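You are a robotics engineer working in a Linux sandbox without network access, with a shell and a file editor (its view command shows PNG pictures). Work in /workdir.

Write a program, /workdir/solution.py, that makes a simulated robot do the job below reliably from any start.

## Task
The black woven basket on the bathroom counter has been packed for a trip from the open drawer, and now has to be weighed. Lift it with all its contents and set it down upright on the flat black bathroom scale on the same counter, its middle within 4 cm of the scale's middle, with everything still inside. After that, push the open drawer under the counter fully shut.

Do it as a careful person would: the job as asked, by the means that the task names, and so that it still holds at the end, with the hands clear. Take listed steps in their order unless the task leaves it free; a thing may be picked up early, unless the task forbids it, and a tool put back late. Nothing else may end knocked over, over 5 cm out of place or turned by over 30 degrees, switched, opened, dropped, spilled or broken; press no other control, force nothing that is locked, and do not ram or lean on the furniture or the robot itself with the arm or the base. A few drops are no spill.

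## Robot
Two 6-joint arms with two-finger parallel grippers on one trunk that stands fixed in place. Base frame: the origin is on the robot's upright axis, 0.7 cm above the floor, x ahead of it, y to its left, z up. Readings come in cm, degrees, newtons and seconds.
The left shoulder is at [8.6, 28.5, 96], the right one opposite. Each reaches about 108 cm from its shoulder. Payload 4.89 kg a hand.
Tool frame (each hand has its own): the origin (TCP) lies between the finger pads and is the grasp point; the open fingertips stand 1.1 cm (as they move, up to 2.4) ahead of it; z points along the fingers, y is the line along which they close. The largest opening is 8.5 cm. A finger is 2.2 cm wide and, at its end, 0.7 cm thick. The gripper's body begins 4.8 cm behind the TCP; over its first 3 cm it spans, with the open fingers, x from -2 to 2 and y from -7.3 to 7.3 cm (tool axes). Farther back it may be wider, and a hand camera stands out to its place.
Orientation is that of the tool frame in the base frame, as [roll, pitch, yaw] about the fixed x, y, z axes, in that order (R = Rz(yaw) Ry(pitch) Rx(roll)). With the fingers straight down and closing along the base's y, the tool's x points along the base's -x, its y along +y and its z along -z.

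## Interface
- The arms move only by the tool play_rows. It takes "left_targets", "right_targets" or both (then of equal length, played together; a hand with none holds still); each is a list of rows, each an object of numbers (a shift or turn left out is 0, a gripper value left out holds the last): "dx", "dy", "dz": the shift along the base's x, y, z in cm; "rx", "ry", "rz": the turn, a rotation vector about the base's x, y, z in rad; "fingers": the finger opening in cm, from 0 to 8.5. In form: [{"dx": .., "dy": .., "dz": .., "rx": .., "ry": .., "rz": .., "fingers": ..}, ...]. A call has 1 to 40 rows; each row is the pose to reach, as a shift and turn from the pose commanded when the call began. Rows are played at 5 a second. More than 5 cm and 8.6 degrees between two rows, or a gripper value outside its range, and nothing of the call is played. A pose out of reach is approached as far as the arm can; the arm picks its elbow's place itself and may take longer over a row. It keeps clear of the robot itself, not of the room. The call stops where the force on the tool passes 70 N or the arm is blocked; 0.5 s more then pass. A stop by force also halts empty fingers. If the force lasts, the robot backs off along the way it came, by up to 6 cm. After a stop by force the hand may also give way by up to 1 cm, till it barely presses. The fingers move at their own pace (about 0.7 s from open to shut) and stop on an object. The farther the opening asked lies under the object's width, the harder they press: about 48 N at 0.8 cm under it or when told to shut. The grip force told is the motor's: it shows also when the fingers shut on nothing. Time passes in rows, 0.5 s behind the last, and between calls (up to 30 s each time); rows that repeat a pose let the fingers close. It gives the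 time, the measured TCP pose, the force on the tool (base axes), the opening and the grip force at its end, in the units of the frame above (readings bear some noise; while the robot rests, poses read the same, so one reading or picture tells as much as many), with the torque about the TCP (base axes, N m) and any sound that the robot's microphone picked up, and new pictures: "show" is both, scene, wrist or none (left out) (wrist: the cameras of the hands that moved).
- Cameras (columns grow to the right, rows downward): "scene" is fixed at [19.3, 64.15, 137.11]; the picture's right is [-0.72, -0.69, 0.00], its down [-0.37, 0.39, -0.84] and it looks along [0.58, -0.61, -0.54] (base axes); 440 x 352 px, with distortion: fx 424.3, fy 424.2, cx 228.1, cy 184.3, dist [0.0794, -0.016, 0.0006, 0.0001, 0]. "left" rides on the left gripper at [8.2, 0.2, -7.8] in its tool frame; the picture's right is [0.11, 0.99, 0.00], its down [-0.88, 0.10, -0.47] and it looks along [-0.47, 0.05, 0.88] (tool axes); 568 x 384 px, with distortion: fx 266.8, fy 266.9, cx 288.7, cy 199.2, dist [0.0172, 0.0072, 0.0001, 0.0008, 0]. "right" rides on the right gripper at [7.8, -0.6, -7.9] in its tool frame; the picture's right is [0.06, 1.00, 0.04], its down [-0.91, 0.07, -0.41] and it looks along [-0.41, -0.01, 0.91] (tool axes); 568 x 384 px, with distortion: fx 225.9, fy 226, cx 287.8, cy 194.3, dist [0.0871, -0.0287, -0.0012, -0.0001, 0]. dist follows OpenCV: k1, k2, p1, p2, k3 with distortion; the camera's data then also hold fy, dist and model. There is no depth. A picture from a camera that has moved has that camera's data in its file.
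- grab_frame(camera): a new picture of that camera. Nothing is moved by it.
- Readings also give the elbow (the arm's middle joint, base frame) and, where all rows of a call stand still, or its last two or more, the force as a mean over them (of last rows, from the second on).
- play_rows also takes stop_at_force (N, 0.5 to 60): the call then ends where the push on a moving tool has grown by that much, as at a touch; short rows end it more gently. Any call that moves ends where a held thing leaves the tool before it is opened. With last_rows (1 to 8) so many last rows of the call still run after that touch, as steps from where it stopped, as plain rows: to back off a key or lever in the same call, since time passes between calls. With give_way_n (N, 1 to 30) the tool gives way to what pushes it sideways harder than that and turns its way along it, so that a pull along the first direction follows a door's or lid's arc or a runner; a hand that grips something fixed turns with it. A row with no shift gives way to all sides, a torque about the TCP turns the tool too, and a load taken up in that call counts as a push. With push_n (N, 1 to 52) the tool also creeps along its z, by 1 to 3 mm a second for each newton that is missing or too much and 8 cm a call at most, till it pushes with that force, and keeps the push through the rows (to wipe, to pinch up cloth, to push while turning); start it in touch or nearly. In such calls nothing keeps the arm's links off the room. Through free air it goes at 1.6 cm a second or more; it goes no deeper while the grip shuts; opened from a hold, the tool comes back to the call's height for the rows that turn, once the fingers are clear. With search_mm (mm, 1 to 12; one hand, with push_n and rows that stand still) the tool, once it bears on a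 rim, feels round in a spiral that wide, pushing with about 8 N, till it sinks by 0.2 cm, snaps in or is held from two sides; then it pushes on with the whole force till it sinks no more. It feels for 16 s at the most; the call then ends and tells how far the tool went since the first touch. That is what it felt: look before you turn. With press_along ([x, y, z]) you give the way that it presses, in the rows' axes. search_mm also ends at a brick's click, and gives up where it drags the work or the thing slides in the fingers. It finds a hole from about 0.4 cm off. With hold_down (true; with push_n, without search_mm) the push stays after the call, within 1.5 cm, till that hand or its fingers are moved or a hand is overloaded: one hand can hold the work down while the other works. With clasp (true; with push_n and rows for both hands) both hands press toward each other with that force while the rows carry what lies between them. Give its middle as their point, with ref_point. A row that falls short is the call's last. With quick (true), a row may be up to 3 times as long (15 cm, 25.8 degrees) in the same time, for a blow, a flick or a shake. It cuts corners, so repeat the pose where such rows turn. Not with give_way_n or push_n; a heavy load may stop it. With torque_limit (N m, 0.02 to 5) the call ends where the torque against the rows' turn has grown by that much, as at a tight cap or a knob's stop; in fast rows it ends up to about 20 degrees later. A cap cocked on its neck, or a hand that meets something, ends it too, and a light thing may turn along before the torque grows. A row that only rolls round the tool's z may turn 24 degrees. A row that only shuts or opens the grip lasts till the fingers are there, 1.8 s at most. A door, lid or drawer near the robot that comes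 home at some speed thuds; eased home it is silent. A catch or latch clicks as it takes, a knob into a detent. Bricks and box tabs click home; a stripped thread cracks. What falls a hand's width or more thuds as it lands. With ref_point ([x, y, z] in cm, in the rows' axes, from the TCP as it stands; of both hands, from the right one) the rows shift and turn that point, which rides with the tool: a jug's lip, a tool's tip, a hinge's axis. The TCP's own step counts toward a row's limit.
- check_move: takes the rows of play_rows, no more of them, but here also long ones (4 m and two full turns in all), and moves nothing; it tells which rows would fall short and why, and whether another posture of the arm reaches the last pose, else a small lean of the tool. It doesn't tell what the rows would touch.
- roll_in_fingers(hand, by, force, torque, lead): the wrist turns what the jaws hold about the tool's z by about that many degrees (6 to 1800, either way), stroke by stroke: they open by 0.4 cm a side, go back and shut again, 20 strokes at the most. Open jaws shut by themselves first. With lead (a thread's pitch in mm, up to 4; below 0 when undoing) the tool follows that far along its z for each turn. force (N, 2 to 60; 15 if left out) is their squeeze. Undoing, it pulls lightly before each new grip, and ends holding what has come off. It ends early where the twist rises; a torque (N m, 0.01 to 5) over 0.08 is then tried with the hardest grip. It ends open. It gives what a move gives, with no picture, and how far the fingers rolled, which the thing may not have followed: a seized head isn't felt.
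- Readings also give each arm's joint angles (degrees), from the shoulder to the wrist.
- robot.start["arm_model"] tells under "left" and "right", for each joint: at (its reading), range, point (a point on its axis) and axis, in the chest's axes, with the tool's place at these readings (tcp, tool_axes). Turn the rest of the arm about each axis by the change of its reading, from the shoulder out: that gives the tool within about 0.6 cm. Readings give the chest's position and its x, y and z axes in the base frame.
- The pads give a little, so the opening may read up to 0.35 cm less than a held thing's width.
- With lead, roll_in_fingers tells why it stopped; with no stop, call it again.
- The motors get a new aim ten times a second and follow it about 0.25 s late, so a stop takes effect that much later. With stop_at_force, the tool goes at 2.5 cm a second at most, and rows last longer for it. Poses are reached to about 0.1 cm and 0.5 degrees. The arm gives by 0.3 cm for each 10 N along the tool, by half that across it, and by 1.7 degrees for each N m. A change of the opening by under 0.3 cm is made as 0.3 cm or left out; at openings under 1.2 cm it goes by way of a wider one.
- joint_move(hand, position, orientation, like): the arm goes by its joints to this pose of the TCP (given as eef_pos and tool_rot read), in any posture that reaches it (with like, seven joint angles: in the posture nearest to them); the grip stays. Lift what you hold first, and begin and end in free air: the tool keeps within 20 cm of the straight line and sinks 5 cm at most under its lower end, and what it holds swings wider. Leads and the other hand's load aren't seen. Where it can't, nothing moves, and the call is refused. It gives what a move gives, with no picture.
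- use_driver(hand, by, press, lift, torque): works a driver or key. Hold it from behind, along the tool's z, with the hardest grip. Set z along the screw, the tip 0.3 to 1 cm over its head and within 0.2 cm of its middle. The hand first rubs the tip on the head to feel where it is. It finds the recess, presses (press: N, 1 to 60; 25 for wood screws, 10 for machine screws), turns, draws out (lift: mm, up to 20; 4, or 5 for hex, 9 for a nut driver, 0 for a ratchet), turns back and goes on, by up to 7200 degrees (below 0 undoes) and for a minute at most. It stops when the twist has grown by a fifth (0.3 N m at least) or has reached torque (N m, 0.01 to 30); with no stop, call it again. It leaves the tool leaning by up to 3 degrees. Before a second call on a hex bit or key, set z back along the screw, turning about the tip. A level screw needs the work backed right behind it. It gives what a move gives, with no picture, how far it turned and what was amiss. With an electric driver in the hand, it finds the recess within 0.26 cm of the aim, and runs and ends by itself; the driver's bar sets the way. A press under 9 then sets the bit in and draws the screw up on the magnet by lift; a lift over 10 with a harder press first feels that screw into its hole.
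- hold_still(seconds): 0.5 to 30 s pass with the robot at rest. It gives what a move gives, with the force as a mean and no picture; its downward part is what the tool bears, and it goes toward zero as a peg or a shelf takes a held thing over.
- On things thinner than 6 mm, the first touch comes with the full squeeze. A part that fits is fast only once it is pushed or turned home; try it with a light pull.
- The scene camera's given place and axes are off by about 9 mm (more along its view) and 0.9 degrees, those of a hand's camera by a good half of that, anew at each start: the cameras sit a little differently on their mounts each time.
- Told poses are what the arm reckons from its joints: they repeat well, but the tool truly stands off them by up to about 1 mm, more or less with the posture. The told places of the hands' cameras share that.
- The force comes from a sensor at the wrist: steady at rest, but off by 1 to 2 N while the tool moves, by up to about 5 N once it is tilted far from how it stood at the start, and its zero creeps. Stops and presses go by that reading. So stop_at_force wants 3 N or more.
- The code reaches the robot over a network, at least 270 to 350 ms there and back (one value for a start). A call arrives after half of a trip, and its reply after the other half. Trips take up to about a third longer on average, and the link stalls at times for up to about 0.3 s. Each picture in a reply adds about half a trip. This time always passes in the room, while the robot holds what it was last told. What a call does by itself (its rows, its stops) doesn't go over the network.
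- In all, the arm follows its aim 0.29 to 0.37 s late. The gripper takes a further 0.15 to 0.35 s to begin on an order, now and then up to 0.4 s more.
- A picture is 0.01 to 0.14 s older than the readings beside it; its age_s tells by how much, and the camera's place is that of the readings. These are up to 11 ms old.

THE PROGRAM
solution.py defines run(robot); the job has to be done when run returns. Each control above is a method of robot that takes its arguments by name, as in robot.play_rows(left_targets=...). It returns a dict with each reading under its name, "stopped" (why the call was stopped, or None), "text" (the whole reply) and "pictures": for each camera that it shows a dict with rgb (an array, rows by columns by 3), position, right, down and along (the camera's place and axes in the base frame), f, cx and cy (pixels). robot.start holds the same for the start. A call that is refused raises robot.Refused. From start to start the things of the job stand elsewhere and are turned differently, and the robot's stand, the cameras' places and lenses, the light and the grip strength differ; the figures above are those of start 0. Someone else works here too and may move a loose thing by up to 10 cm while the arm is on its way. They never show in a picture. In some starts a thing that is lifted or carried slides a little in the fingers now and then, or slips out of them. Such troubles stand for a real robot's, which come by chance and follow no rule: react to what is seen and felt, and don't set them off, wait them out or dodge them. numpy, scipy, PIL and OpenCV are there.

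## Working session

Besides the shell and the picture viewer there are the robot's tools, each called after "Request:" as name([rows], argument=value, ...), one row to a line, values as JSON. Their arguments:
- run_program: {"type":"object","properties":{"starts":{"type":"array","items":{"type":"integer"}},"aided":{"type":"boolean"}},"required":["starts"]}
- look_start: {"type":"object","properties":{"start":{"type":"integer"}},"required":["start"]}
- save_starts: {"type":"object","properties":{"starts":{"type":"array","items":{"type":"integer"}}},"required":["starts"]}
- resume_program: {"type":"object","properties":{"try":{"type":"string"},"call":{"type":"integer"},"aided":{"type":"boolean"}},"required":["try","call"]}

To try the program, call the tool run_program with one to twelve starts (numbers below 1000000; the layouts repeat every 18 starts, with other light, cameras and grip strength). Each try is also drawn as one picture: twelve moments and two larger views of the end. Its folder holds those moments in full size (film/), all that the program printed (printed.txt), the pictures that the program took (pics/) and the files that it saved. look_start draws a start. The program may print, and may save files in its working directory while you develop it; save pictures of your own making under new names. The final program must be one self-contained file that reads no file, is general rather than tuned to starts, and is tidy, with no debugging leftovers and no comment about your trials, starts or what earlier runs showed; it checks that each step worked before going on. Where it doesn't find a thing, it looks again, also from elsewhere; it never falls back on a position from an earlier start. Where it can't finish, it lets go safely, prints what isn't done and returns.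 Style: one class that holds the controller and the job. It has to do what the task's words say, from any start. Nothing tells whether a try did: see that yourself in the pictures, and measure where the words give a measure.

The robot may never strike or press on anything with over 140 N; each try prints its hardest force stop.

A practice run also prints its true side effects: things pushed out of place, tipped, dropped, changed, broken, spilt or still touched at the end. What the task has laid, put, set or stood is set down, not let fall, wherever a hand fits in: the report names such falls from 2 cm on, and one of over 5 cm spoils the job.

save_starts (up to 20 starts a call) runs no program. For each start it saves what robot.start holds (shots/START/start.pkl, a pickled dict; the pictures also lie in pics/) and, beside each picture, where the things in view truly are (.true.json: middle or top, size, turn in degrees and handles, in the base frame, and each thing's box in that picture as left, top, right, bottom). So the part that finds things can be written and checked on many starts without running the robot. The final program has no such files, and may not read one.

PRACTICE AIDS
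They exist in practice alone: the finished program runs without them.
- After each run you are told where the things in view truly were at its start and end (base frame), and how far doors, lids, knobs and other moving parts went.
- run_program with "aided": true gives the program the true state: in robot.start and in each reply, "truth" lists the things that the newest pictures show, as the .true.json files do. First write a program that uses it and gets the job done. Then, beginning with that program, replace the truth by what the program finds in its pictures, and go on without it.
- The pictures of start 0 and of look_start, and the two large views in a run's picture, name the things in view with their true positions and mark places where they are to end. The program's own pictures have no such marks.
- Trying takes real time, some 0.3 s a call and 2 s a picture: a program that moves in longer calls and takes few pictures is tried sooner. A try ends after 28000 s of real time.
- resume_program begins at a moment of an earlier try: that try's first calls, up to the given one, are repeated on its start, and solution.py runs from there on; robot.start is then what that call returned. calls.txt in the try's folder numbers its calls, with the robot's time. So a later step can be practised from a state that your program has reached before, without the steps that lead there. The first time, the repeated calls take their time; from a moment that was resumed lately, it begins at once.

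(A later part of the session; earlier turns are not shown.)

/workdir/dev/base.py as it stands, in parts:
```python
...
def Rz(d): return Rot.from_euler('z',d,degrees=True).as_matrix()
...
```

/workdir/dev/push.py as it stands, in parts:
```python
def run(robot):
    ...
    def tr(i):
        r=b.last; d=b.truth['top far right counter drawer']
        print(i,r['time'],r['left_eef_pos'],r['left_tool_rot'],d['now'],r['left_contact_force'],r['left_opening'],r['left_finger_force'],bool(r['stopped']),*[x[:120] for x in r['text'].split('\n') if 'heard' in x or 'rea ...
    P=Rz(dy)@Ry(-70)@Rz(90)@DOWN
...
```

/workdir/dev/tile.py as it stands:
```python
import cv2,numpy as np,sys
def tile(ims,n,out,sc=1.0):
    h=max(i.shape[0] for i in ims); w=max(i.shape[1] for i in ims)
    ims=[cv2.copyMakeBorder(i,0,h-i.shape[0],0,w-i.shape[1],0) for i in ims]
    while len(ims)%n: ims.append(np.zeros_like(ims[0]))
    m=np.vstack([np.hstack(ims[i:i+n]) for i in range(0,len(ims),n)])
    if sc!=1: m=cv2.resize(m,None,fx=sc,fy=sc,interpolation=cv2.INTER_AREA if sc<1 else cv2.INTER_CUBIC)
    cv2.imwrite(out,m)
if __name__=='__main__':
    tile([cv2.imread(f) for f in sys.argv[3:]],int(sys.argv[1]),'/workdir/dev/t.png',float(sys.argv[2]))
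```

Request:
resume_program(try="008_start5", call=32, aided=true)

```text
start 5: the program ran to its end; ended at 93 s after 20 calls; force stops 0; side effects: none; picture: runs/010_start5/film.png
truly, at the start (base frame, cm): black woven basket middle [77.9, -24.9, 92.4], turned 177.0 degrees; bathroom scale pan top [91.5, 9.3, 87.9], turned -104.0 degrees; top far right counter drawer middle [82.7, 12.5, 64.6], slid to 10.35 (shut 0.0, open 39.3); vapor rub box middle [76.3, -31.7, 95.8], turned -175.0 degrees; blotting papers box middle [77.9, -19.8, 92.7], turned -97.0 degrees; hairbrush middle [81.2, -20.0, 95.9], turned 81.0 degrees; heat patches box middle [78.1, -20.8, 88.6], turned -93.0 degrees; cotton balls box middle [77.6, -31.8, 89.6], turned 177.0 degrees; room spray can middle [71.7, -47.5, 97.8], turned -100.0 degrees
truly, at the end (base frame, cm): black woven basket middle [90.5, 9.1, 94.9], turned 165.0 degrees; top far right counter drawer middle [93.0, 11.6, 64.6], slid to 0.01 (shut 0.0, open 39.3); room spray can middle [71.7, -47.5, 97.8], turned -100.0 degrees; bathroom scale middle [89.7, 9.8, 86.7], turned -104.0 degrees; cotton balls box middle [88.8, 2.5, 92.1], turned 165.0 degrees; body mist can middle [81.3, -48.4, 96.7], turned -115.0 degrees; blotting papers box middle [91.7, 14.2, 95.2], turned -109.0 degrees; vapor rub box middle [87.6, 2.8, 98.3], turned 173.0 degrees; middle far right counter drawer middle [93.3, 11.5, 41.2], slid to 0.0 (shut 0.0, open 39.3); tanning mousse can middle [70.8, -63.7, 95.9], turned -125.0 degrees; hairbrush middle [94.9, 13.3, 98.4], turned 70.0 degrees; left arm of the red reading glasses middle [76.5, -57.5, 87.8], turned to 0.0 degrees (shut 0.0, open 80.0)
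truly, parts that move: top far right counter drawer slides from 0 (shut) to 393 (open) mm: 103.5 at the start, 0.1 to 103.5 on the way, 0.1 at the end; left arm of the red reading glasses turns from 0 (shut) to 80 (open) degrees: 0 at the start, 0 to 0 on the way, 0 at the end; right arm of the red reading glasses turns from 0 (shut) to 80 (open) degrees: 0 at the start, 0 to 0 on the way, 0 at the end; soap dispenser pump slides from 0 (shut) to 13 (open) mm: -0 at the start, -0 to -0 on the way, -0 at the end; pin tin lid turns from 0 (shut) to 110 (open) degrees: -0 at the start, -0 to -0 on the way, -0 at the end; pin tin lid turns from 0 (shut) to 110 (open) degrees: -0 at the start, -0 to -0 on the way, -0 at the end; pin tin lid turns from 0 (shut) to 110 (open) degrees: -0 at the start, -0 to -0 on the way, -0 at the end; middle far right counter drawer slides from 0 (shut) to 393 (open) mm: 0 at the start, 0 to 0 on the way, 0 at the end
eaches the last pose from here)', 'left hand would fall short': 'row 2 (row 2: joint 3 at its end (1 is at the shoulder); short by 28.5 cm and 0.0 degrees; no clear posture reaches the last pose from here)', 'truth': [{'name': 'black woven basket', 'centre': [90.5, 9.1, 94.9], 'size': [23.3, 33.6, 14.0], 'yaw': 165.0, 'tilt': 0, 'foot_top_z': [87.9, 101.9]}, {'name': 'bathroom scale pan', 'top': [91.5, 9.3, 87.9], 'size': [28.6, 22.8], 'yaw': -104.0}, {'name': 'top far right counter drawer', 'centre': [93.0, 11.6, 64.6], 'handles': [[73.6, 13.3, 69.0]], 'moves': 'slides', 'axis': [-1.0, 0.09, 0.0], 'now': 0.01, 'shut_open': [0.0, 39.3]}, {'name': 'lip balm jar', 'centre': [81.1, 4.3, 60.6], 'size': [3.7, 3.7, 2.7], 'yaw': -67.0, 'tilt': 0, 'foot_top_z': [59.3, 61.9]}, {'name': 'lip balm jar', 'centre': [84.5, 13.7, 60.6], 'size':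 [3.7, 3.7, 2.7], 'yaw': -60.0, 'tilt': 0, 'foot_top_z': [59.3, 61.9]}, {'name': 'nail brush', 'centre': [91.9, 12.4, 60.8], 'size': [9.3, 3.7, 3.1], 'yaw': -97.0, 'tilt': 0, 'foot_top_z': [59.3, 62.4]}, {'name': 'pumice stone', 'centre': [88.3, 0.3, 60.8], 'size': [9.3, 5.2, 3.1], 'yaw': -92.0, 'tilt': 0, 'foot_top_z': [59.3, 62.4]}, {'name': 'pin tin lid', 'centre': [92.4, 22.3, 60.8], 'handles': [[89.9, 22.4, 60.9]], 'moves': 'turns', 'axis': [0.04, 1.0, 0.0], 'pivot': [94.9, 22.2, 60.5], 'now': -0.0, 'shut_open': [0.0, 110.0]}, {'name': 'pin tin', 'centre': [92.5, 22.3, 59.8], 'size': [6.6, 4.8, 1.2], 'yaw': -93.0, 'tilt': 0, 'foot_top_z': [59.3, 60.4]}, {'name': 'room spray can', 'centre': [71.7, -47.5, 97.8], 'size': [6.2, 6.0, 24.6], 'yaw': -100.0, 'tilt': 0, 'foot_top_z': [85.4, 110.1]}, {'name': 'bathroom scale', 'centre': [89.7, 9.8, 86.7], 'size': [31.1, 31.1, 2.5], 'yaw': -104.0, 'tilt': 0, 'foot_top_z': [85.4, 87.9]}, {'name': 'heat patches box', 'centre': [91.6, 13.2, 91.0], 'size': [12.9, 11.4, 5.2], 'yaw': -105.0, 'tilt': 0, 'foot_top_z': [88.4, 93.6]}, {'name': 'cotton balls box', 'centre': [88.8, 2.5, 92.1], 'size': [10.9, 7.2, 7.2], 'yaw': 165.0, 'tilt': 0, 'foot_top_z': [88.4, 95.7]}, {'name': 'body mist can', 'centre': [81.3, -48.4, 96.7], 'size': [4.8, 4.8, 22.6], 'yaw': -115.0, 'tilt': 0, 'foot_top_z': [85.4, 108.0]}, {'name': 'blotting papers box', 'centre': [91.7, 14.2, 95.2], 'size': [11.4, 12.9, 3.1], 'yaw': -109.0, 'tilt': 0, 'foot_top_z': [93.6, 96.7]}, {'name': 'vapor rub box', 'centre': [87.6, 2.8, 98.3], 'size': [7.8, 7.0, 5.2], 'yaw': 173.0, 'tilt': 0, 'foot_top_z': [95.7, 100.9]}], 'pictures': {}}
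```

```bash
cd /workdir && cut -c1-420 runs/010_start5/printed.txt; python3 dev/tile.py 2 1 $(ls runs/010_start5/pics/*left.png | tail -4)
```

```text
K 57.5 [57.23, 14.76, 87.01] [-109.8, -0.2, -95.1] 10.35 [-1.4, -0.9, 4.6] 5.52 0.0 False
K 59.4 [58.31, 14.58, 69.76] [-109.9, -0.1, -95.1] 10.35 [-1.9, -1.1, 5.1] 5.52 0.0 False
[20.5, 74.9, 0.0, 116.7, 261.0, 104.5, 95.4] [63.3 14.2 69. ]
in 63.4 [63.31, 14.21, 69.78] [-110.0, 0.0, -95.1] 10.35 [-2.0, -0.9, 4.5] 5.52 0.0 False
shut 65.9 [63.31, 14.21, 69.8] [-110.4, 0.0, -95.1] 10.35 [-1.8, -0.9, 4.4] 3.04 0.1 False
shut 68.2 [63.24, 14.23, 69.71] [-110.5, -0.1, -95.0] 10.33 [-3.9, -0.9, -0.7] 2.08 3.4 False
shut 70.3 [63.15, 14.22, 69.24] [-109.9, 0.3, -95.0] 10.18 [-1.9, -1.1, 4.8] 1.15 0.1 False
shut 72.4 [63.14, 14.21, 69.23] [-109.9, 0.1, -94.9] 10.18 [-1.5, -1.4, 4.9] 1.0 52.1 False
1 76.0 [65.02, 14.07, 69.24] [-110.0, 0.0, -94.9] 8.28 [-5.0, 0.7, 6.2] 1.0 52.3 False
2 79.1 [67.03, 13.89, 69.21] [-110.0, -0.1, -94.9] 6.26 [-4.9, -0.2, 4.6] 1.0 51.9 False
3 82.2 [69.1, 13.7, 69.23] [-110.0, -0.1, -94.9] 4.19 [-4.1, 2.9, 5.9] 1.0 52.3 False
4 85.3 [71.09, 13.54, 69.22] [-109.9, -0.1, -94.9] 2.19 [-4.7, 3.0, 4.6] 1.0 52.4 False
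5 87.1 [73.15, 13.35, 69.22] [-109.8, -0.1, -94.8] 0.14 [20.9, -3.9, 4.4] 1.0 52.1 True
open 89.8 [73.25, 13.36, 69.24] [-109.9, -0.2, -94.8] 0.01 [-2.3, -0.9, 4.7] 4.04 0.1 False heard: thud
back 92.5 [64.32, 14.11, 69.26] [-110.4, -0.1, -95.3] 0.01 [-1.1, -1.3, 4.4] 4.04 0.1 False
{'stopped': None, 'text': 'left hand would fall short: row 2 (row 2: joint 3 at its end (1 is at the shoulder); short by 28.5 cm and 0.0 degrees; no clear posture reaches the last pose from here)', 'left hand would fall short': 'row 2 (row 2: joint 3 at its end (1 is at the shoulder); short by 28.5 cm and 0.0 degrees; no clear posture reaches the last pose from here)', 'truth': [{'name': 'black woven basket', 'centre
```

View /workdir/dev/t.png

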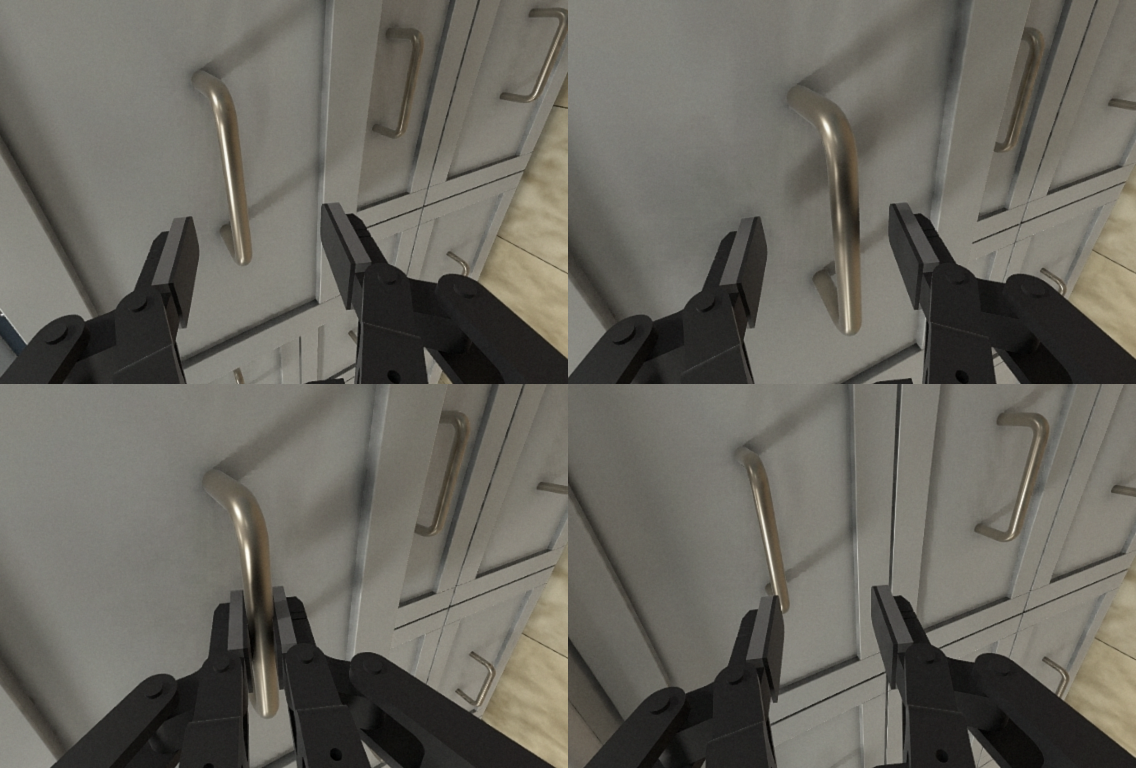

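```bash
cd /workdir && cat > dev/snaps.py <<'EOF'
import pickle,glob,sys,cv2,numpy as np
sys.path.insert(0,'/workdir/dev')
from tile import tile
S8=[1,3,4,5,6,8,9,10,11,12,13,15]
def snap(s,tag,run='008'): return pickle.load(open(f'/workdir/runs/{run}_start{s}/snap_{tag}.pkl','rb'))
if __name__=='__main__':
    ims=[]
    for s in S8:
        for a in sys.argv[3:]:
            tag,cam=a.split(':'); im=snap(s,tag)['pics'][cam]['rgb'][:,:,::-1].copy(); cv2.putText(im,f'{s}{tag}',(5,25),0,0.9,(0,0,255),2); ims.append(im)
    tile(ims,int(sys.argv[1]),'/workdir/dev/t.png',float(sys.argv[2]))
EOF
python3 dev/snaps.py 4 0.7 A:right A:left
```

```text
(no output)
```

View /workdir/dev/t.png

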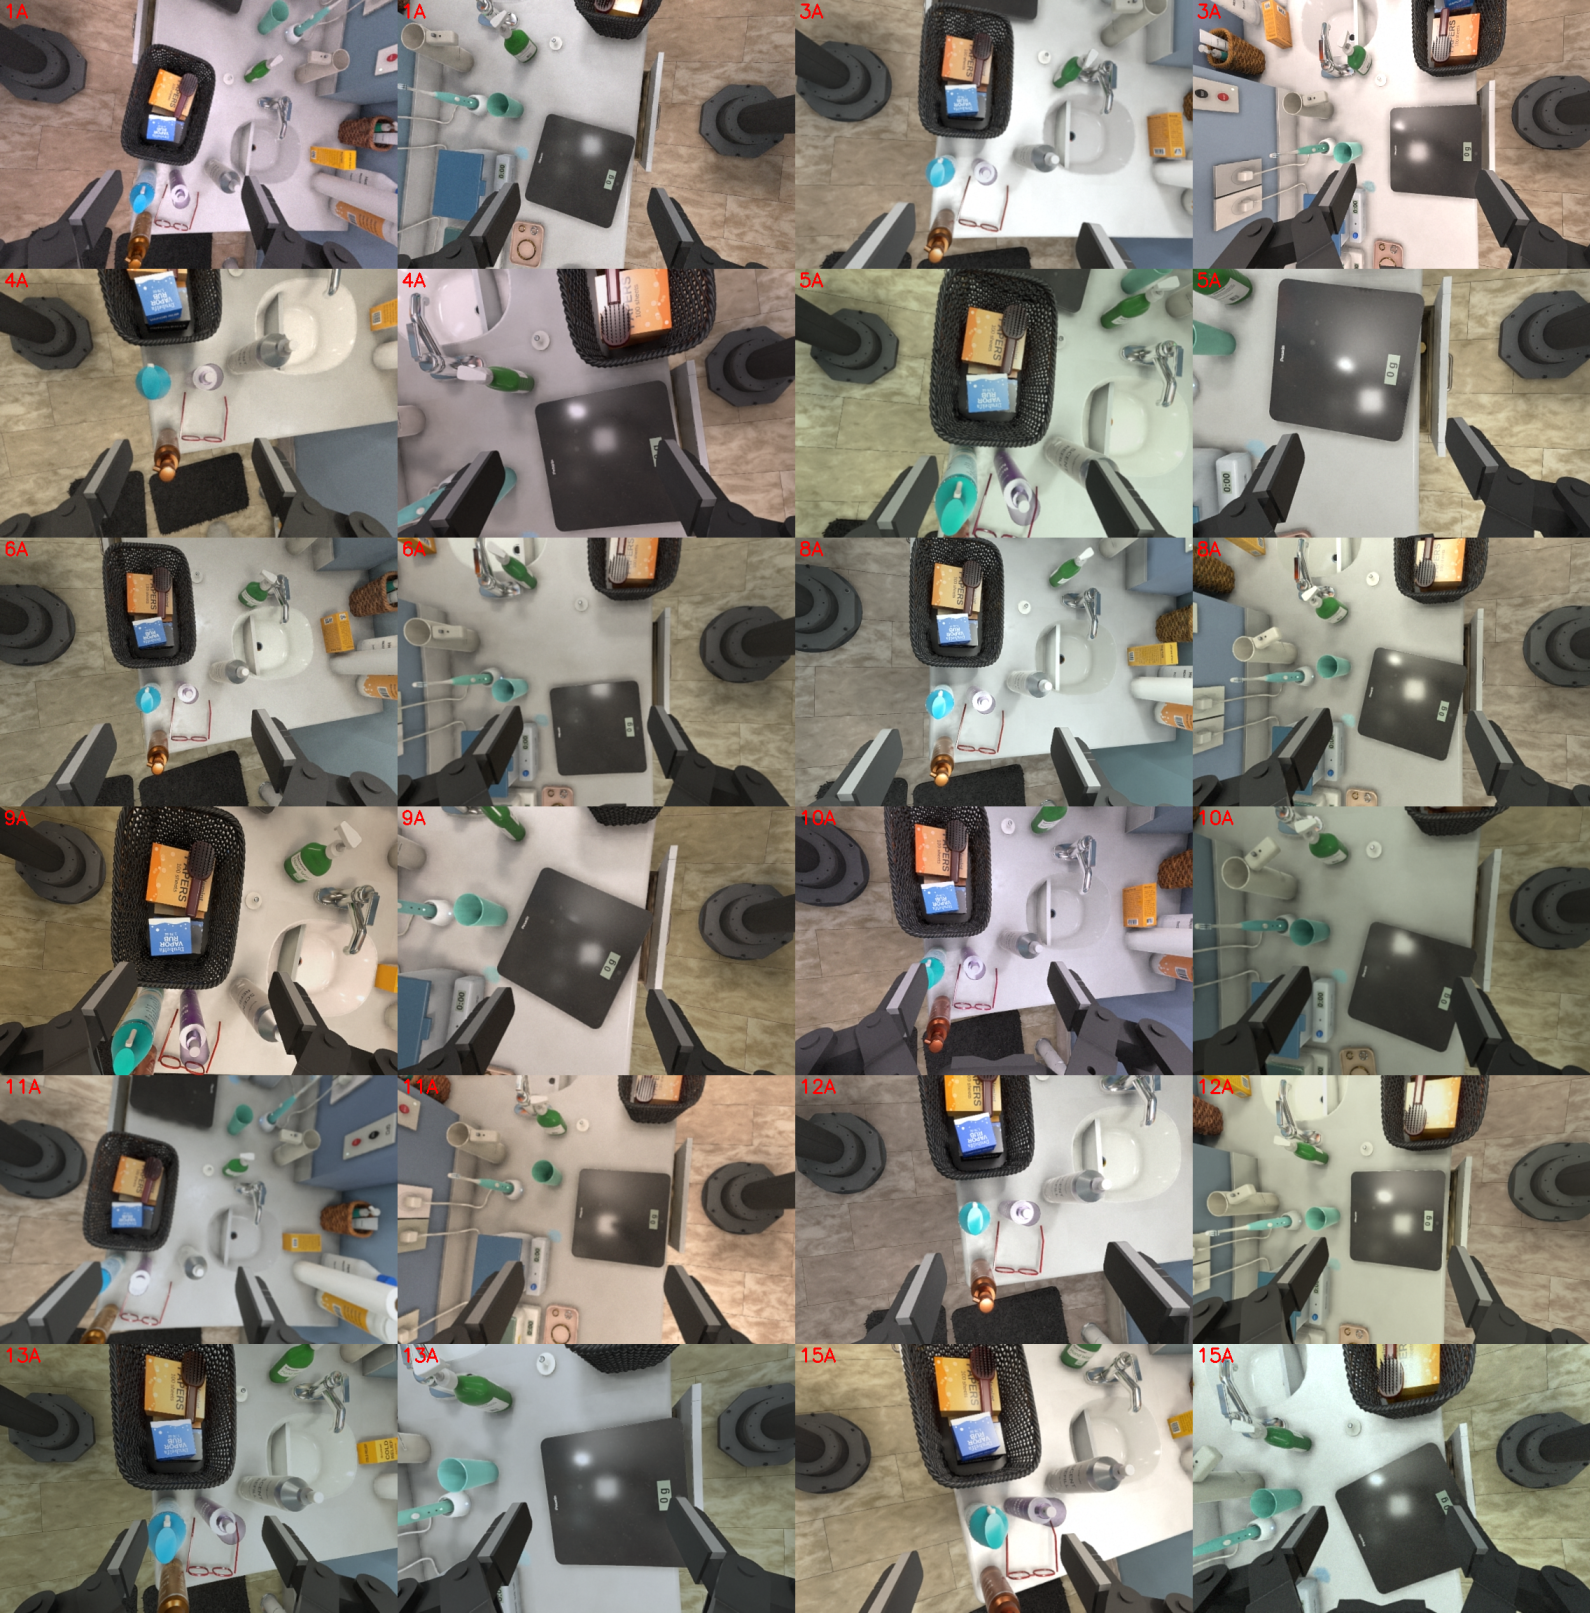

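```bash
cd /workdir && sed -i 's/^    for s in S8:/    import os\n    for s in eval(os.environ.get("S","S8")):/' dev/snaps.py && S="[1,4,5,10,11,15]" python3 dev/snaps.py 4 0.7 G:left G:right I:left D0:left
```

```text
(no output)
```

View /workdir/dev/t.png

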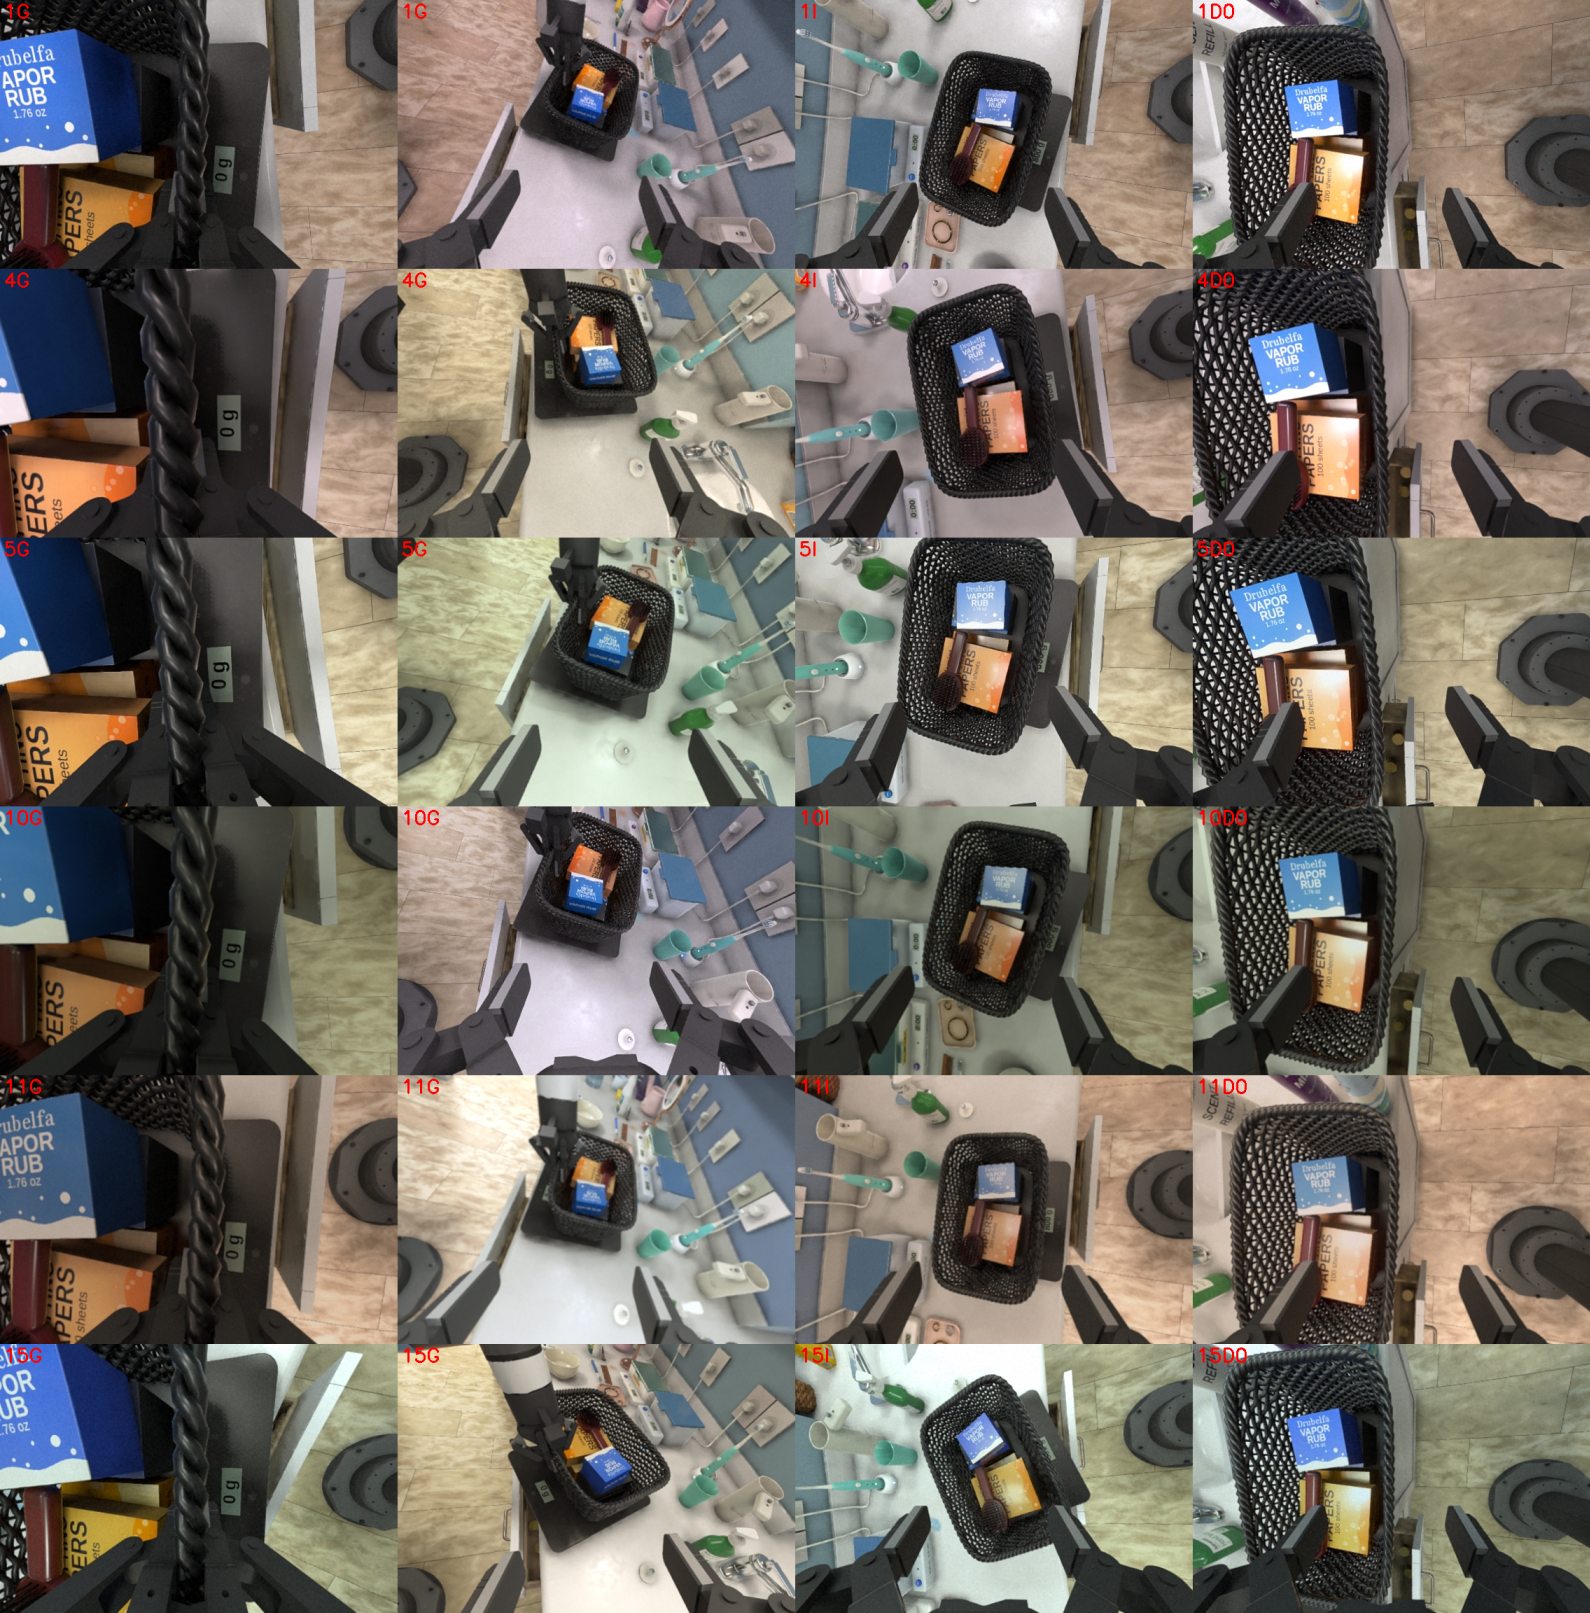

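```bash
cd /workdir && cat > dev/shape.py <<'EOF'
from snaps import *
from base import Rz,Rot
def proj(p,P):
    A=np.array([p['right'],p['down'],p['along']]); c=(P-np.array(p['position']))@A.T
    x,y=c[...,0]/c[...,2],c[...,1]/c[...,2]; r=x*x+y*y; k1,k2,p1,p2,k3=p['dist']; g=1+r*(k1+r*(k2+r*k3))
    return np.stack([p['f']*(x*g+2*p1*x*y+p2*(r+2*x*x))+p['cx'],p['fy']*(y*g+p1*(r+2*y*y)+2*p2*x*y)+p['cy']],-1).astype(np.float32)
u=np.arange(-200,200)/10; X,Y=np.meshgrid(u,u)
def ortho(p,c,yaw,z,k):
    P=np.stack([X*k,Y*k,0*X],-1)@Rz(yaw).T+[c[0],c[1],z]; m=proj(p,P)
    return cv2.remap(p['rgb'][:,:,::-1].copy(),m,None,cv2.INTER_LINEAR)
def rr(a,b,r):
    t=np.linspace(0,np.pi/2,10); return np.vstack([np.c_[sx*(a-r)+r*np.cos(t+i*np.pi/2),sy*(b-r)+r*np.sin(t+i*np.pi/2)] for i,(sx,sy) in enumerate([(1,1),(-1,1),(-1,-1),(1,-1)])])
if __name__=='__main__':
  ims=[]
  for s in [1,4,10,11]:
    for tag,cam in [('I','left'),('C','left')]:
        d=snap(s,tag); t=d['truth']['black woven basket']; k=t['size'][1]/31.6
        im=ortho(d['pics'][cam],t['centre'],t['yaw']+180,t['foot_top_z'][1]-0.65*k,k)
        cv2.polylines(im,[np.int32(rr(10.95,15.8,4.5)*10+200)],True,(0,0,255)); ims.append(im)
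  for s in [1,5,9,11]:
        d=snap(s,'A'); t=d['truth']['bathroom scale']; k=t['size'][1]/29.2
        im=ortho(d['pics']['left'],t['centre'],t['yaw']+90,t['foot_top_z'][1],k)
        cv2.polylines(im,[np.int32(rr(14.6,14.6,2.2)*10+200)],True,(0,0,255)); ims.append(im)
  tile(ims,4,'/workdir/dev/t.png')
  for s in S8:
    d=snap(s,'A'); T=d['truth']; t=T['black woven basket']; k=t['size'][1]/31.6; c=t['foot_top_z'][0]; dr=snap(s,'J1')['truth']['top far right counter drawer']
    print(s,round(k,3),c,round(c+0.7-k*80.7,2),(np.array(t['size'])/k).round(2),(np.array(T['bathroom scale']['size'])/k).round(2),round((c-dr['handles'][0][2])/k,2),round(dr['now']/k,2),dr['handles'][0],dr['axis'])
EOF
cd dev && python3 shape.py
```

```text
1 0.956 77.2 0.78 [21.87 31.6  13.18] [29.19 29.19  2.3 ] 15.49 9.73 [61.5, 5.7, 62.4] [-1.0, 0.05, 0.0]
3 0.968 76.5 -0.95 [21.89 31.6  13.12] [29.22 29.22  2.38] 15.49 9.74 [55.0, 16.1, 61.5] [-1.0, -0.05, 0.0]
4 1.06 85.1 0.25 [21.88 31.6  13.11] [29.24 29.24  2.36] 15.47 9.73 [53.1, 26.2, 68.7] [-1.0, -0.09, 0.0]
5 1.063 85.4 0.29 [21.91 31.6  13.17] [29.25 29.25  2.35] 15.42 9.73 [63.3, 14.2, 69.0] [-1.0, 0.09, 0.0]
6 0.953 75.0 -1.17 [21.84 31.6  13.12] [29.19 29.19  2.31] 15.43 9.72 [58.0, 14.2, 60.3] [-1.0, -0.03, 0.0]
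8 0.956 75.5 -0.92 [21.87 31.6  13.18] [29.19 29.19  2.3 ] 15.49 9.74 [60.3, 14.5, 60.7] [-1.0, 0.0, 0.0]
9 1.076 85.3 -0.83 [21.93 31.6  13.1 ] [29.18 29.18  2.32] 15.43 9.73 [60.1, 9.6, 68.7] [-1.0, 0.1, 0.0]
10 0.994 79.0 -0.49 [21.94 31.6  13.18] [29.18 29.18  2.31] 15.5 9.73 [54.2, 12.2, 63.6] [-1.0, -0.04, 0.0]
11 0.946 75.1 -0.56 [21.88 31.6  13.11] [29.17 29.17  2.33] 15.54 9.73 [53.9, 7.1, 60.4] [-1.0, 0.05, 0.0]
12 1.003 79.6 -0.66 [21.83 31.6  13.16] [29.11 29.11  2.29] 15.45 9.72 [60.3, 19.6, 64.1] [-1.0, -0.02, 0.0]
13 1.098 88.3 0.38 [21.86 31.6  13.11] [29.14 29.14  2.37] 15.39 9.71 [56.4, 19.5, 71.4] [-1.0, -0.04, 0.0]
15 1.076 85.8 -0.33 [21.84 31.6  13.1 ] [29.18 29.18  2.32] 15.52 9.73 [58.1, 20.8, 69.1] [-0.99, -0.11, 0.0]
```

View /workdir/dev/t.png

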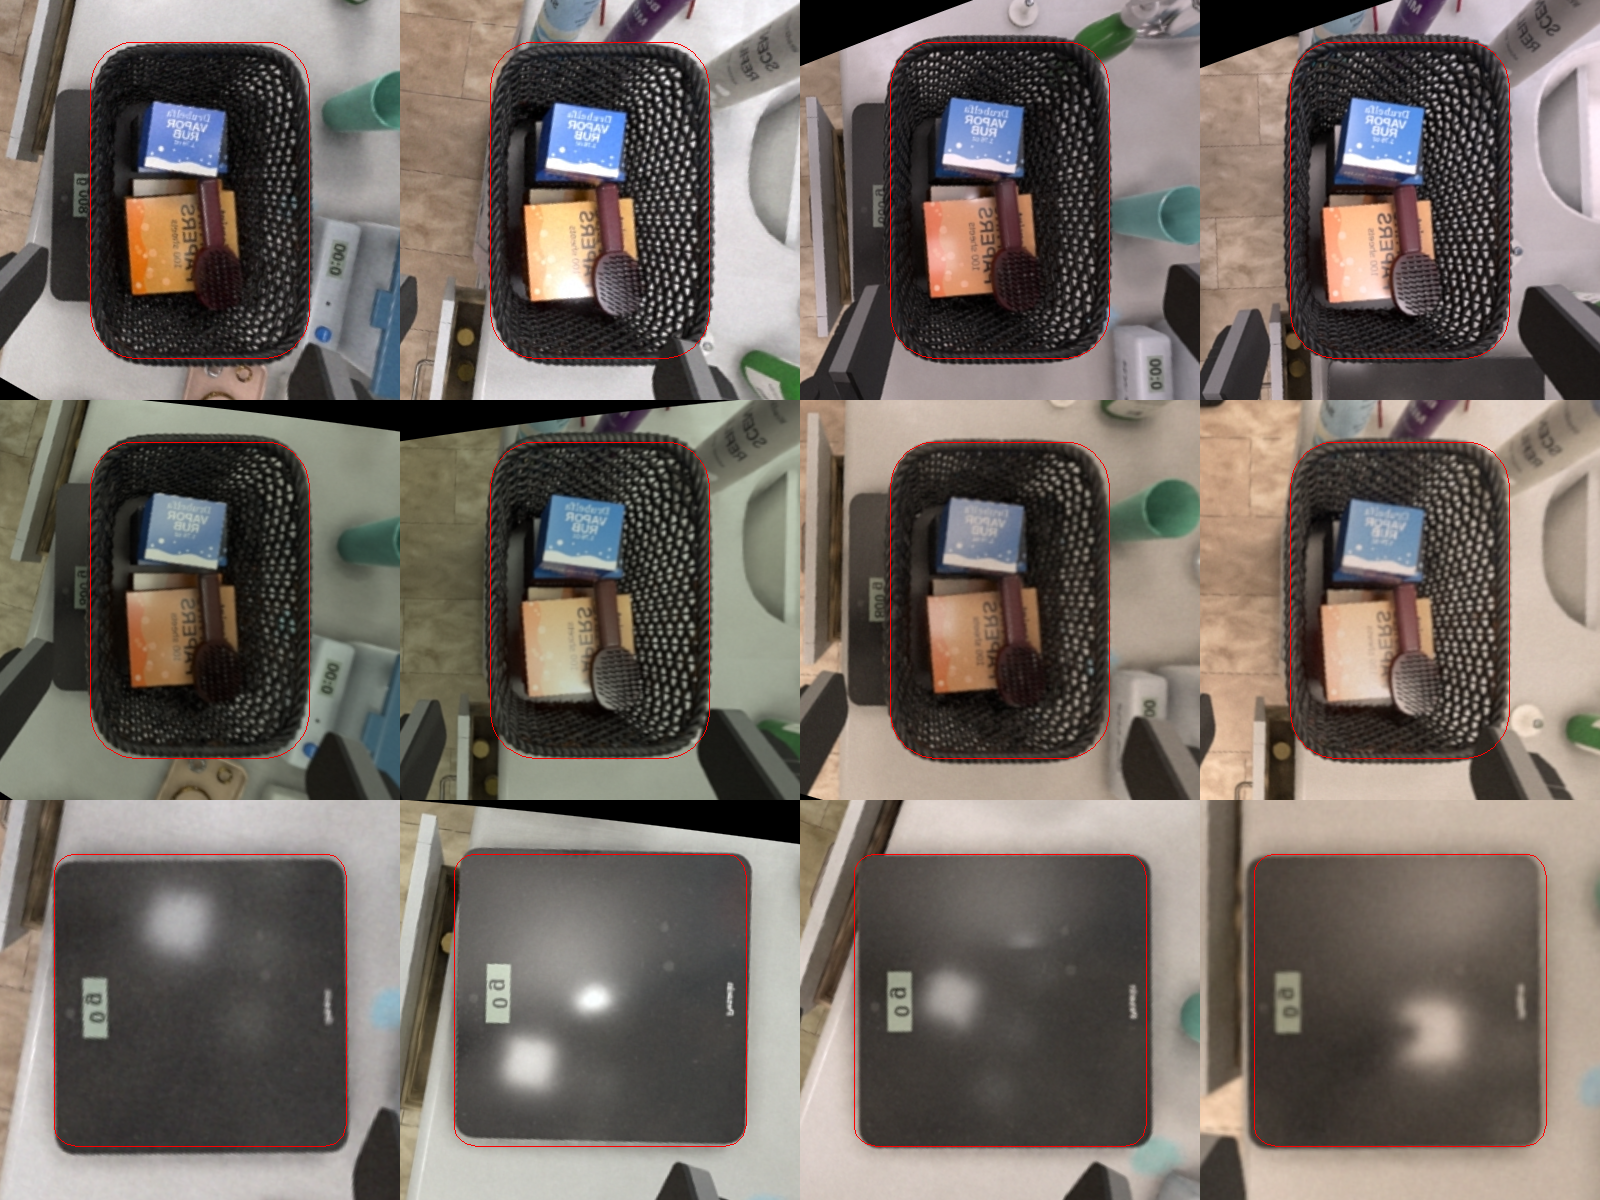

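```bash
cd /workdir && cat > dev/vis.py <<'EOF'
from itertools import product
from types import SimpleNamespace as Record

import cv2
import numpy as np
from scipy.spatial.transform import Rotation

UP = np.array([0.0, 0.0, 1.0])
DOWN = np.diag([-1.0, 1.0, -1.0])
COUNTER_HEIGHT = 79.6
AREA_X = np.arange(35.0, 130.0)
AREA_Y = np.arange(-75.0, 75.0)


def turn(roll=0.0, pitch=0.0, yaw=0.0):
    return Rotation.from_euler("xyz", [roll, pitch, yaw], degrees=True).as_matrix()


def unit(v):
    return v / (np.linalg.norm(v, axis=-1, keepdims=True) + 1e-9)


def make_shape(width, length, height, corner, bulge, edge, inset, count=120):
    """A rounded box, as two rings of points: the middle lines of its top and bottom edges."""
    half = np.array([width, length]) / 2 - edge
    arcs = []
    for i, sign in enumerate([(1, 1), (-1, 1), (-1, -1), (1, -1)]):
        angle = np.linspace(i, i + 1, 12) * np.pi / 2
        arcs.append(sign * (half - corner) + corner * np.c_[np.cos(angle), np.sin(angle)])
    path = np.vstack(arcs + [arcs[0][:1]])
    along = np.r_[0, np.cumsum(np.linalg.norm(np.diff(path, axis=0), axis=1))]
    steps = np.linspace(0, along[-1], count, endpoint=False)
    ring = np.stack([np.interp(steps, along, path[:, i]) for i in (0, 1)], axis=1)
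    ring -= bulge * ring / half * (ring / half)[:, ::-1] ** 2
    tangent = unit(np.roll(ring, -1, axis=0) - np.roll(ring, 1, axis=0))
    return Record(width=width, length=length, height=height, edge=edge,
                  top=np.c_[ring, np.full(count, height - edge)],
                  foot=np.c_[ring * (1 - inset / half), np.full(count, 0.7)],
                  tangent=np.c_[tangent, np.zeros(count)])


BASKET = make_shape(21.9, 31.6, 13.1, corner=3.4, bulge=0.6, edge=0.65, inset=3.0)
SCALE = make_shape(29.2, 29.2, 2.3, corner=1.9, bulge=0.0, edge=0.3, inset=0.2)


def project(view, points):
    local = (points - view.position) @ view.axes.T
    depth = np.maximum(local[..., 2], 1e-3)
    x, y = local[..., 0] / depth, local[..., 1] / depth
    r2 = np.minimum(x * x + y * y, 2.5)
    k1, k2, p1, p2, k3 = view.dist
    gain = 1 + r2 * (k1 + r2 * (k2 + r2 * k3)) + 2 * np.clip(p1 * y + p2 * x, -0.1, 0.1)
    pixels = np.stack([x * gain + p2 * r2, y * gain + p1 * r2], axis=-1) * view.focal + view.centre
    return np.clip(pixels, -20000, 20000)


def sample(image, pixels):
    grid = pixels.astype(np.float32).reshape(-1, pixels.shape[-2], 2)
    return cv2.remap(image, grid, None, cv2.INTER_LINEAR).reshape(pixels.shape[:-1])


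def hide(view, points, margin=8):
    """The view without the pixels that a convex body covers."""
    points = points[(points - view.position) @ view.axes[2] > 0.5]
    usable = view.usable.copy()
    if len(points) > 2:
        hull = cv2.convexHull(project(view, points).astype(np.int32))
        cv2.fillConvexPoly(usable, hull, 0)
        cv2.polylines(usable, [hull], True, 0, 2 * margin)
    return Record(**{**vars(view), "usable": usable})


def make_view(picture, tcp, rotation, opening):
    grey = cv2.GaussianBlur(picture["rgb"].astype(np.float32).mean(axis=2), (0, 0), 0.8)
    usable = np.zeros_like(grey)
    usable[4:-4, 4:-4] = 1
    view = Record(position=np.array(picture["position"], float),
                  axes=np.array([picture["right"], picture["down"], picture["along"]], float),
                  focal=np.array([picture["f"], picture.get("fy", picture["f"])]),
                  centre=np.array([picture["cx"], picture["cy"]]),
                  dist=picture.get("dist", [0.0] * 5), usable=usable,
                  light=np.log(grey / np.float32(np.percentile(grey, 90) + 1) + np.float32(0.15)))
    gap = opening / 2
    tip = 2.4 - 1.3 * (opening / 8.5) ** 2
    pad = [(gap, tip), (gap + 0.8, tip), (gap, tip - 4), (gap + 1.5, tip - 4)]
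    links = [(gap, tip - 3.6), (gap + 2.4, tip - 3.6), (gap + 3.4, tip - 6), (6, -7.5), (0.5, -7.5)]
    for side, (part, half) in product((-1, 1), ((pad, 1.1), (links, 2.0))):
        corners = np.array([(x, side * y, z) for x in (-half, half) for y, z in part])
        view = hide(view, tcp + corners @ rotation.T, margin=12)
    return view


def placed(pose, points):
    """Points of a shape in the base frame. A pose is x, y, foot z, roll, pitch, yaw, size."""
    return pose[:3] + pose[6] * np.asarray(points) @ turn(*pose[3:6]).T


def outline(view, shape, pose):
    """The shape's silhouette in a view: its pixels and their outward normals."""
    top, foot = placed(pose, shape.top), placed(pose, shape.foot)
    tangent = shape.tangent @ turn(*pose[3:6]).T
    wall_seen = np.sum(np.cross(tangent, top - foot) * (view.position - top), axis=1) > 0
    points = np.where(wall_seen[:, None], foot, top)
    points += shape.edge * pose[6] * unit(np.cross(tangent, view.position - points))
    pixels = project(view, points)
    along = unit(project(view, points + 0.1 * tangent) - pixels)
    return pixels, along[:, ::-1] * [-1, 1]


def find_edges(view, pixels, normals, window):
    """Offset and contrast of the dark-to-light step near each pixel, and whether it is in sight."""
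    reach = int(np.ceil(2 * window))
    offsets = np.arange(-reach - 3, reach + 3.5, 0.5)
    profile = sample(view.light, pixels[:, None] + offsets[:, None] * normals[:, None])
    step = (profile[:, 8:-4] + profile[:, 10:-2] + profile[:, 12:]
            - profile[:, 4:-8] - profile[:, 2:-10] - profile[:, :-12]) / 3
    offsets = offsets[6:-6]
    peak = (step >= np.roll(step, 1, axis=1)) & (step >= np.roll(step, -1, axis=1))
    peak[:, [0, -1]] = False
    step = np.where(peak, np.clip(step, 0, 0.6), 0)
    best = np.argmax(step * np.exp(-0.5 * (offsets / window) ** 2), axis=1)
    contrast = step[np.arange(len(best)), best]
    offset = np.where(contrast > 0, offsets[best], 0)
    seen = np.minimum(sample(view.usable, pixels), sample(view.usable, pixels + offset[:, None] * normals)) > 0.99
    return offset, contrast, seen


def fit(views, model, pose, spread, prior=None):
    """Move a pose until the model's edges lie on those of the views. Spread tells how well
    each number of the prior pose is known."""
    pose, spread = np.array(pose, float), np.array(spread, float)
    prior = pose.copy() if prior is None else prior
    for window in (9, 7, 5, 4, 3, 2.5, 2, 2):
        rows, wanted = [np.eye(len(pose))], [(prior - pose) / spread]
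        for view in views:
            pixels, normals = model(view, pose)
            offset, contrast, seen = find_edges(view, pixels, normals, window)
            weight = 0.3 * seen * np.sqrt(np.clip(contrast / 0.3 - 0.2, 0, 1) / (1 + (offset / window) ** 2) ** 2)
            slopes = [np.sum((model(view, pose + nudge)[0] - pixels) * normals, axis=1) / 1e-3
                      for nudge in 1e-3 * np.diag(spread)]
            rows.append(np.transpose(slopes) * weight[:, None])
            wanted.append(offset * weight)
        pose += spread * np.linalg.lstsq(np.vstack(rows), np.concatenate(wanted), rcond=None)[0]
    hits = in_sight = 0
    for view in views:
        offset, contrast, seen = find_edges(view, *model(view, pose), 2)
        hits += np.mean(seen & (contrast > 0.15) & (np.abs(offset) <= 3))
        in_sight += np.mean(seen)
    return Record(pose=pose, hits=hits, share=hits / max(in_sight, 1e-6))


def plan_gradient(views, height):
    """Brightness steps of the views, seen from above on a level plane."""
    x, y = np.meshgrid(AREA_X, AREA_Y)
    plane = np.stack([x, y, np.full_like(x, height)], axis=-1)
    total = np.zeros((3,) + x.shape, np.float32)
    for view in views:
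        pixels = project(view, plane)
        light = cv2.GaussianBlur(sample(cv2.blur(view.light, (5, 5)), pixels), (0, 0), 0.6)
        seen = cv2.erode(sample(view.usable, pixels), np.ones((3, 3))) > 0.99
        dy, dx = np.gradient(light)
        size = np.hypot(dx, dy) + 0.15
        total += np.array([dx / size, dy / size, np.ones_like(dx)]) * seen
    return total


def search(views, shape, levels, yaws, keep=4):
    """The best rough poses of a shape, for the given pairs of foot height and size."""
    found = []
    normals = np.cross(shape.tangent, UP)
    for foot, size in levels:
        maps = plan_gradient(views, foot + size * shape.top[0, 2])
        for yaw in yaws:
            cells = np.rint(size * shape.top @ turn(yaw=yaw).T).astype(int) + 25
            weights = normals @ turn(yaw=yaw).T - 0.15 * UP
            score = 0
            for image, weight in zip(maps, weights.T):
                kernel = np.zeros((51, 51), np.float32)
                np.add.at(kernel, (cells[:, 1], cells[:, 0]), weight)
                score = score + cv2.filter2D(image, -1, kernel, borderType=cv2.BORDER_CONSTANT)
            row, column = np.unravel_index(np.argmax(score), score.shape)
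            found.append((score[row, column], np.array([AREA_X[column], AREA_Y[row], foot, 0, 0, yaw, size])))
    return [pose for _, pose in sorted(found, key=lambda item: -item[0])[:keep]]


def locate(views, shape, levels, yaws, spread):
    fits = [fit(views, lambda view, pose: outline(view, shape, pose), pose, spread)
            for pose in search(views, shape, levels, yaws)]
    return max(fits, key=lambda found: found.hits * found.share)
EOF
cat > dev/tv.py <<'EOF'
from snaps import *
import vis,time
from vis import *
np.set_printoptions(precision=2,suppress=True,linewidth=200)
def V(d,cam):
    s=d['state']; v=make_view(d['pics'][cam],np.array(s[cam+'_eef_pos']),turn(*s[cam+'_tool_rot']),s[cam+'_opening']); v.rgb=d['pics'][cam]['rgb']; return v
def tb(d):
    t=d['truth']['black woven basket']; return np.array([*t['centre'][:2],t['foot_top_z'][0],0,0,(t['yaw']+90)%180-90,t['size'][1]/31.6])
def ts(d):
    t=d['truth']['bathroom scale']; return np.array([*t['centre'][:2],t['foot_top_z'][0],0,0,t['yaw']+90,t['size'][1]/29.2])
def draw(v,pn,txt=''):
    im=(v.rgb[:,:,::-1]*(0.5+0.5*v.usable[...,None])+(1-v.usable[...,None])*[60,0,0]).astype(np.uint8).copy()
    px,n=pn; o,c,seen=find_edges(v,px,n,2)
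    for p,a,b,s in zip(px,o,c,seen):
        cv2.circle(im,tuple(int(round(x)) for x in p),2,(0,255,0) if s and b>.15 and abs(a)<=3 else (0,0,255) if s else (255,128,0),-1)
    cv2.putText(im,txt,(5,25),0,0.9,(0,0,255),2)
    return im
def body(shape,pose): return placed(pose,np.vstack([shape.top,shape.foot]))
if __name__=='__main__':
    ims=[]
    LV=[(COUNTER_HEIGHT*k,k) for k in np.arange(0.88,1.16,0.015)]
    for s in S8:
        A,B=snap(s,'A'),snap(s,'B'); t0=time.time()
        vs=[V(A,'right'),V(B,'right')]
        f=locate(vs,BASKET,LV,np.arange(-40,41,5),[10,10,3,.1,.1,10,.03])
        vl=[hide(V(x,'left'),body(BASKET,f.pose)) for x in (A,B)]
        g=locate(vl,SCALE,LV,np.arange(-45,45,5),[10,10,3,.1,.1,10,.03])
        print(s,f.pose-tb(A),'%.2f %.2f'%(f.hits,f.share),g.pose-ts(A),'%.2f %.2f'%(g.hits,g.share),'%.1fs'%(time.time()-t0))
        ims+=[draw(vs[1],outline(vs[1],BASKET,f.pose),str(s)),draw(vl[0],outline(vl[0],SCALE,g.pose))]
    tile(ims,4,'/workdir/dev/t.png',0.7)
EOF
cd dev && python3 tv.py
```

```text
1 [-0.18  0.24  0.08 -0.    0.    0.93  0.  ] 1.80 0.98 [ 0.11  0.59  0.16  0.01  0.   -0.55 -0.  ] 1.95 1.00 2.1s
3 [-0.37  0.08  0.77 -0.01  0.    0.3   0.01] 1.79 0.94 [-0.19 -1.13 -0.06 -0.   -0.   -0.02 -0.  ] 1.77 0.96 2.1s
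4 [-0.25 -0.2   0.11  0.   -0.    0.01  0.  ] 1.13 0.97 [-0.62 -0.05  0.65  0.01  0.   -0.36 -0.  ] 1.64 0.96 2.1s
5 [ 0.14  0.17  0.6  -0.   -0.    0.75  0.01] 1.34 0.89 [ 0.21 -0.58  0.1   0.   -0.    1.31  0.  ] 1.28 0.86 2.1s
6 [-0.65  0.03 -0.02  0.    0.    0.24  0.  ] 1.84 0.97 [ 0.03 -0.22 -1.04 -0.    0.   -0.18 -0.01] 1.88 0.97 2.1s
8 [-0.69  0.08  0.09 -0.    0.    0.26  0.  ] 1.73 0.98 [ 0.61 -0.71  0.   -0.   -0.   -0.39  0.  ] 1.80 0.90 2.1s
9 [-0.41  0.44 -0.09  0.    0.   -0.37  0.01] 1.30 0.97 [ 0.46 -0.13  0.34  0.   -0.   -0.24 -0.  ] 1.65 0.91 2.1s
10 [-0.88  0.37 -0.78  0.    0.   -0.09  0.  ] 1.54 0.97 [-0.39 -0.53  0.26 -0.   -0.    0.42 -0.  ] 1.66 0.96 2.2s
11 [-1.03 -0.01 -0.32 -0.   -0.    0.54 -0.  ] 1.76 0.98 [-0.56  0.09  0.38 -0.    0.   -0.34 -0.  ] 1.85 0.97 2.2s
12 [ 0.09  0.38  0.34  0.   -0.    0.3   0.01] 1.45 0.95 [ 0.81  0.4  -0.05  0.   -0.    0.58  0.  ] 1.87 0.93 2.1s
13 [-0.01  0.02  0.06 -0.    0.    0.43  0.  ] 1.52 0.97 [-1.17 -0.7   1.08 -0.01 -0.   -0.58  0.03] 1.24 0.81 2.1s
15 [ 0.04  0.4  -0.59  0.    0.   -0.33  0.01] 1.60 0.95 [-0.46 -0.94  0.1   0.    0.    0.29 -0.  ] 1.74 0.95 2.1s
```

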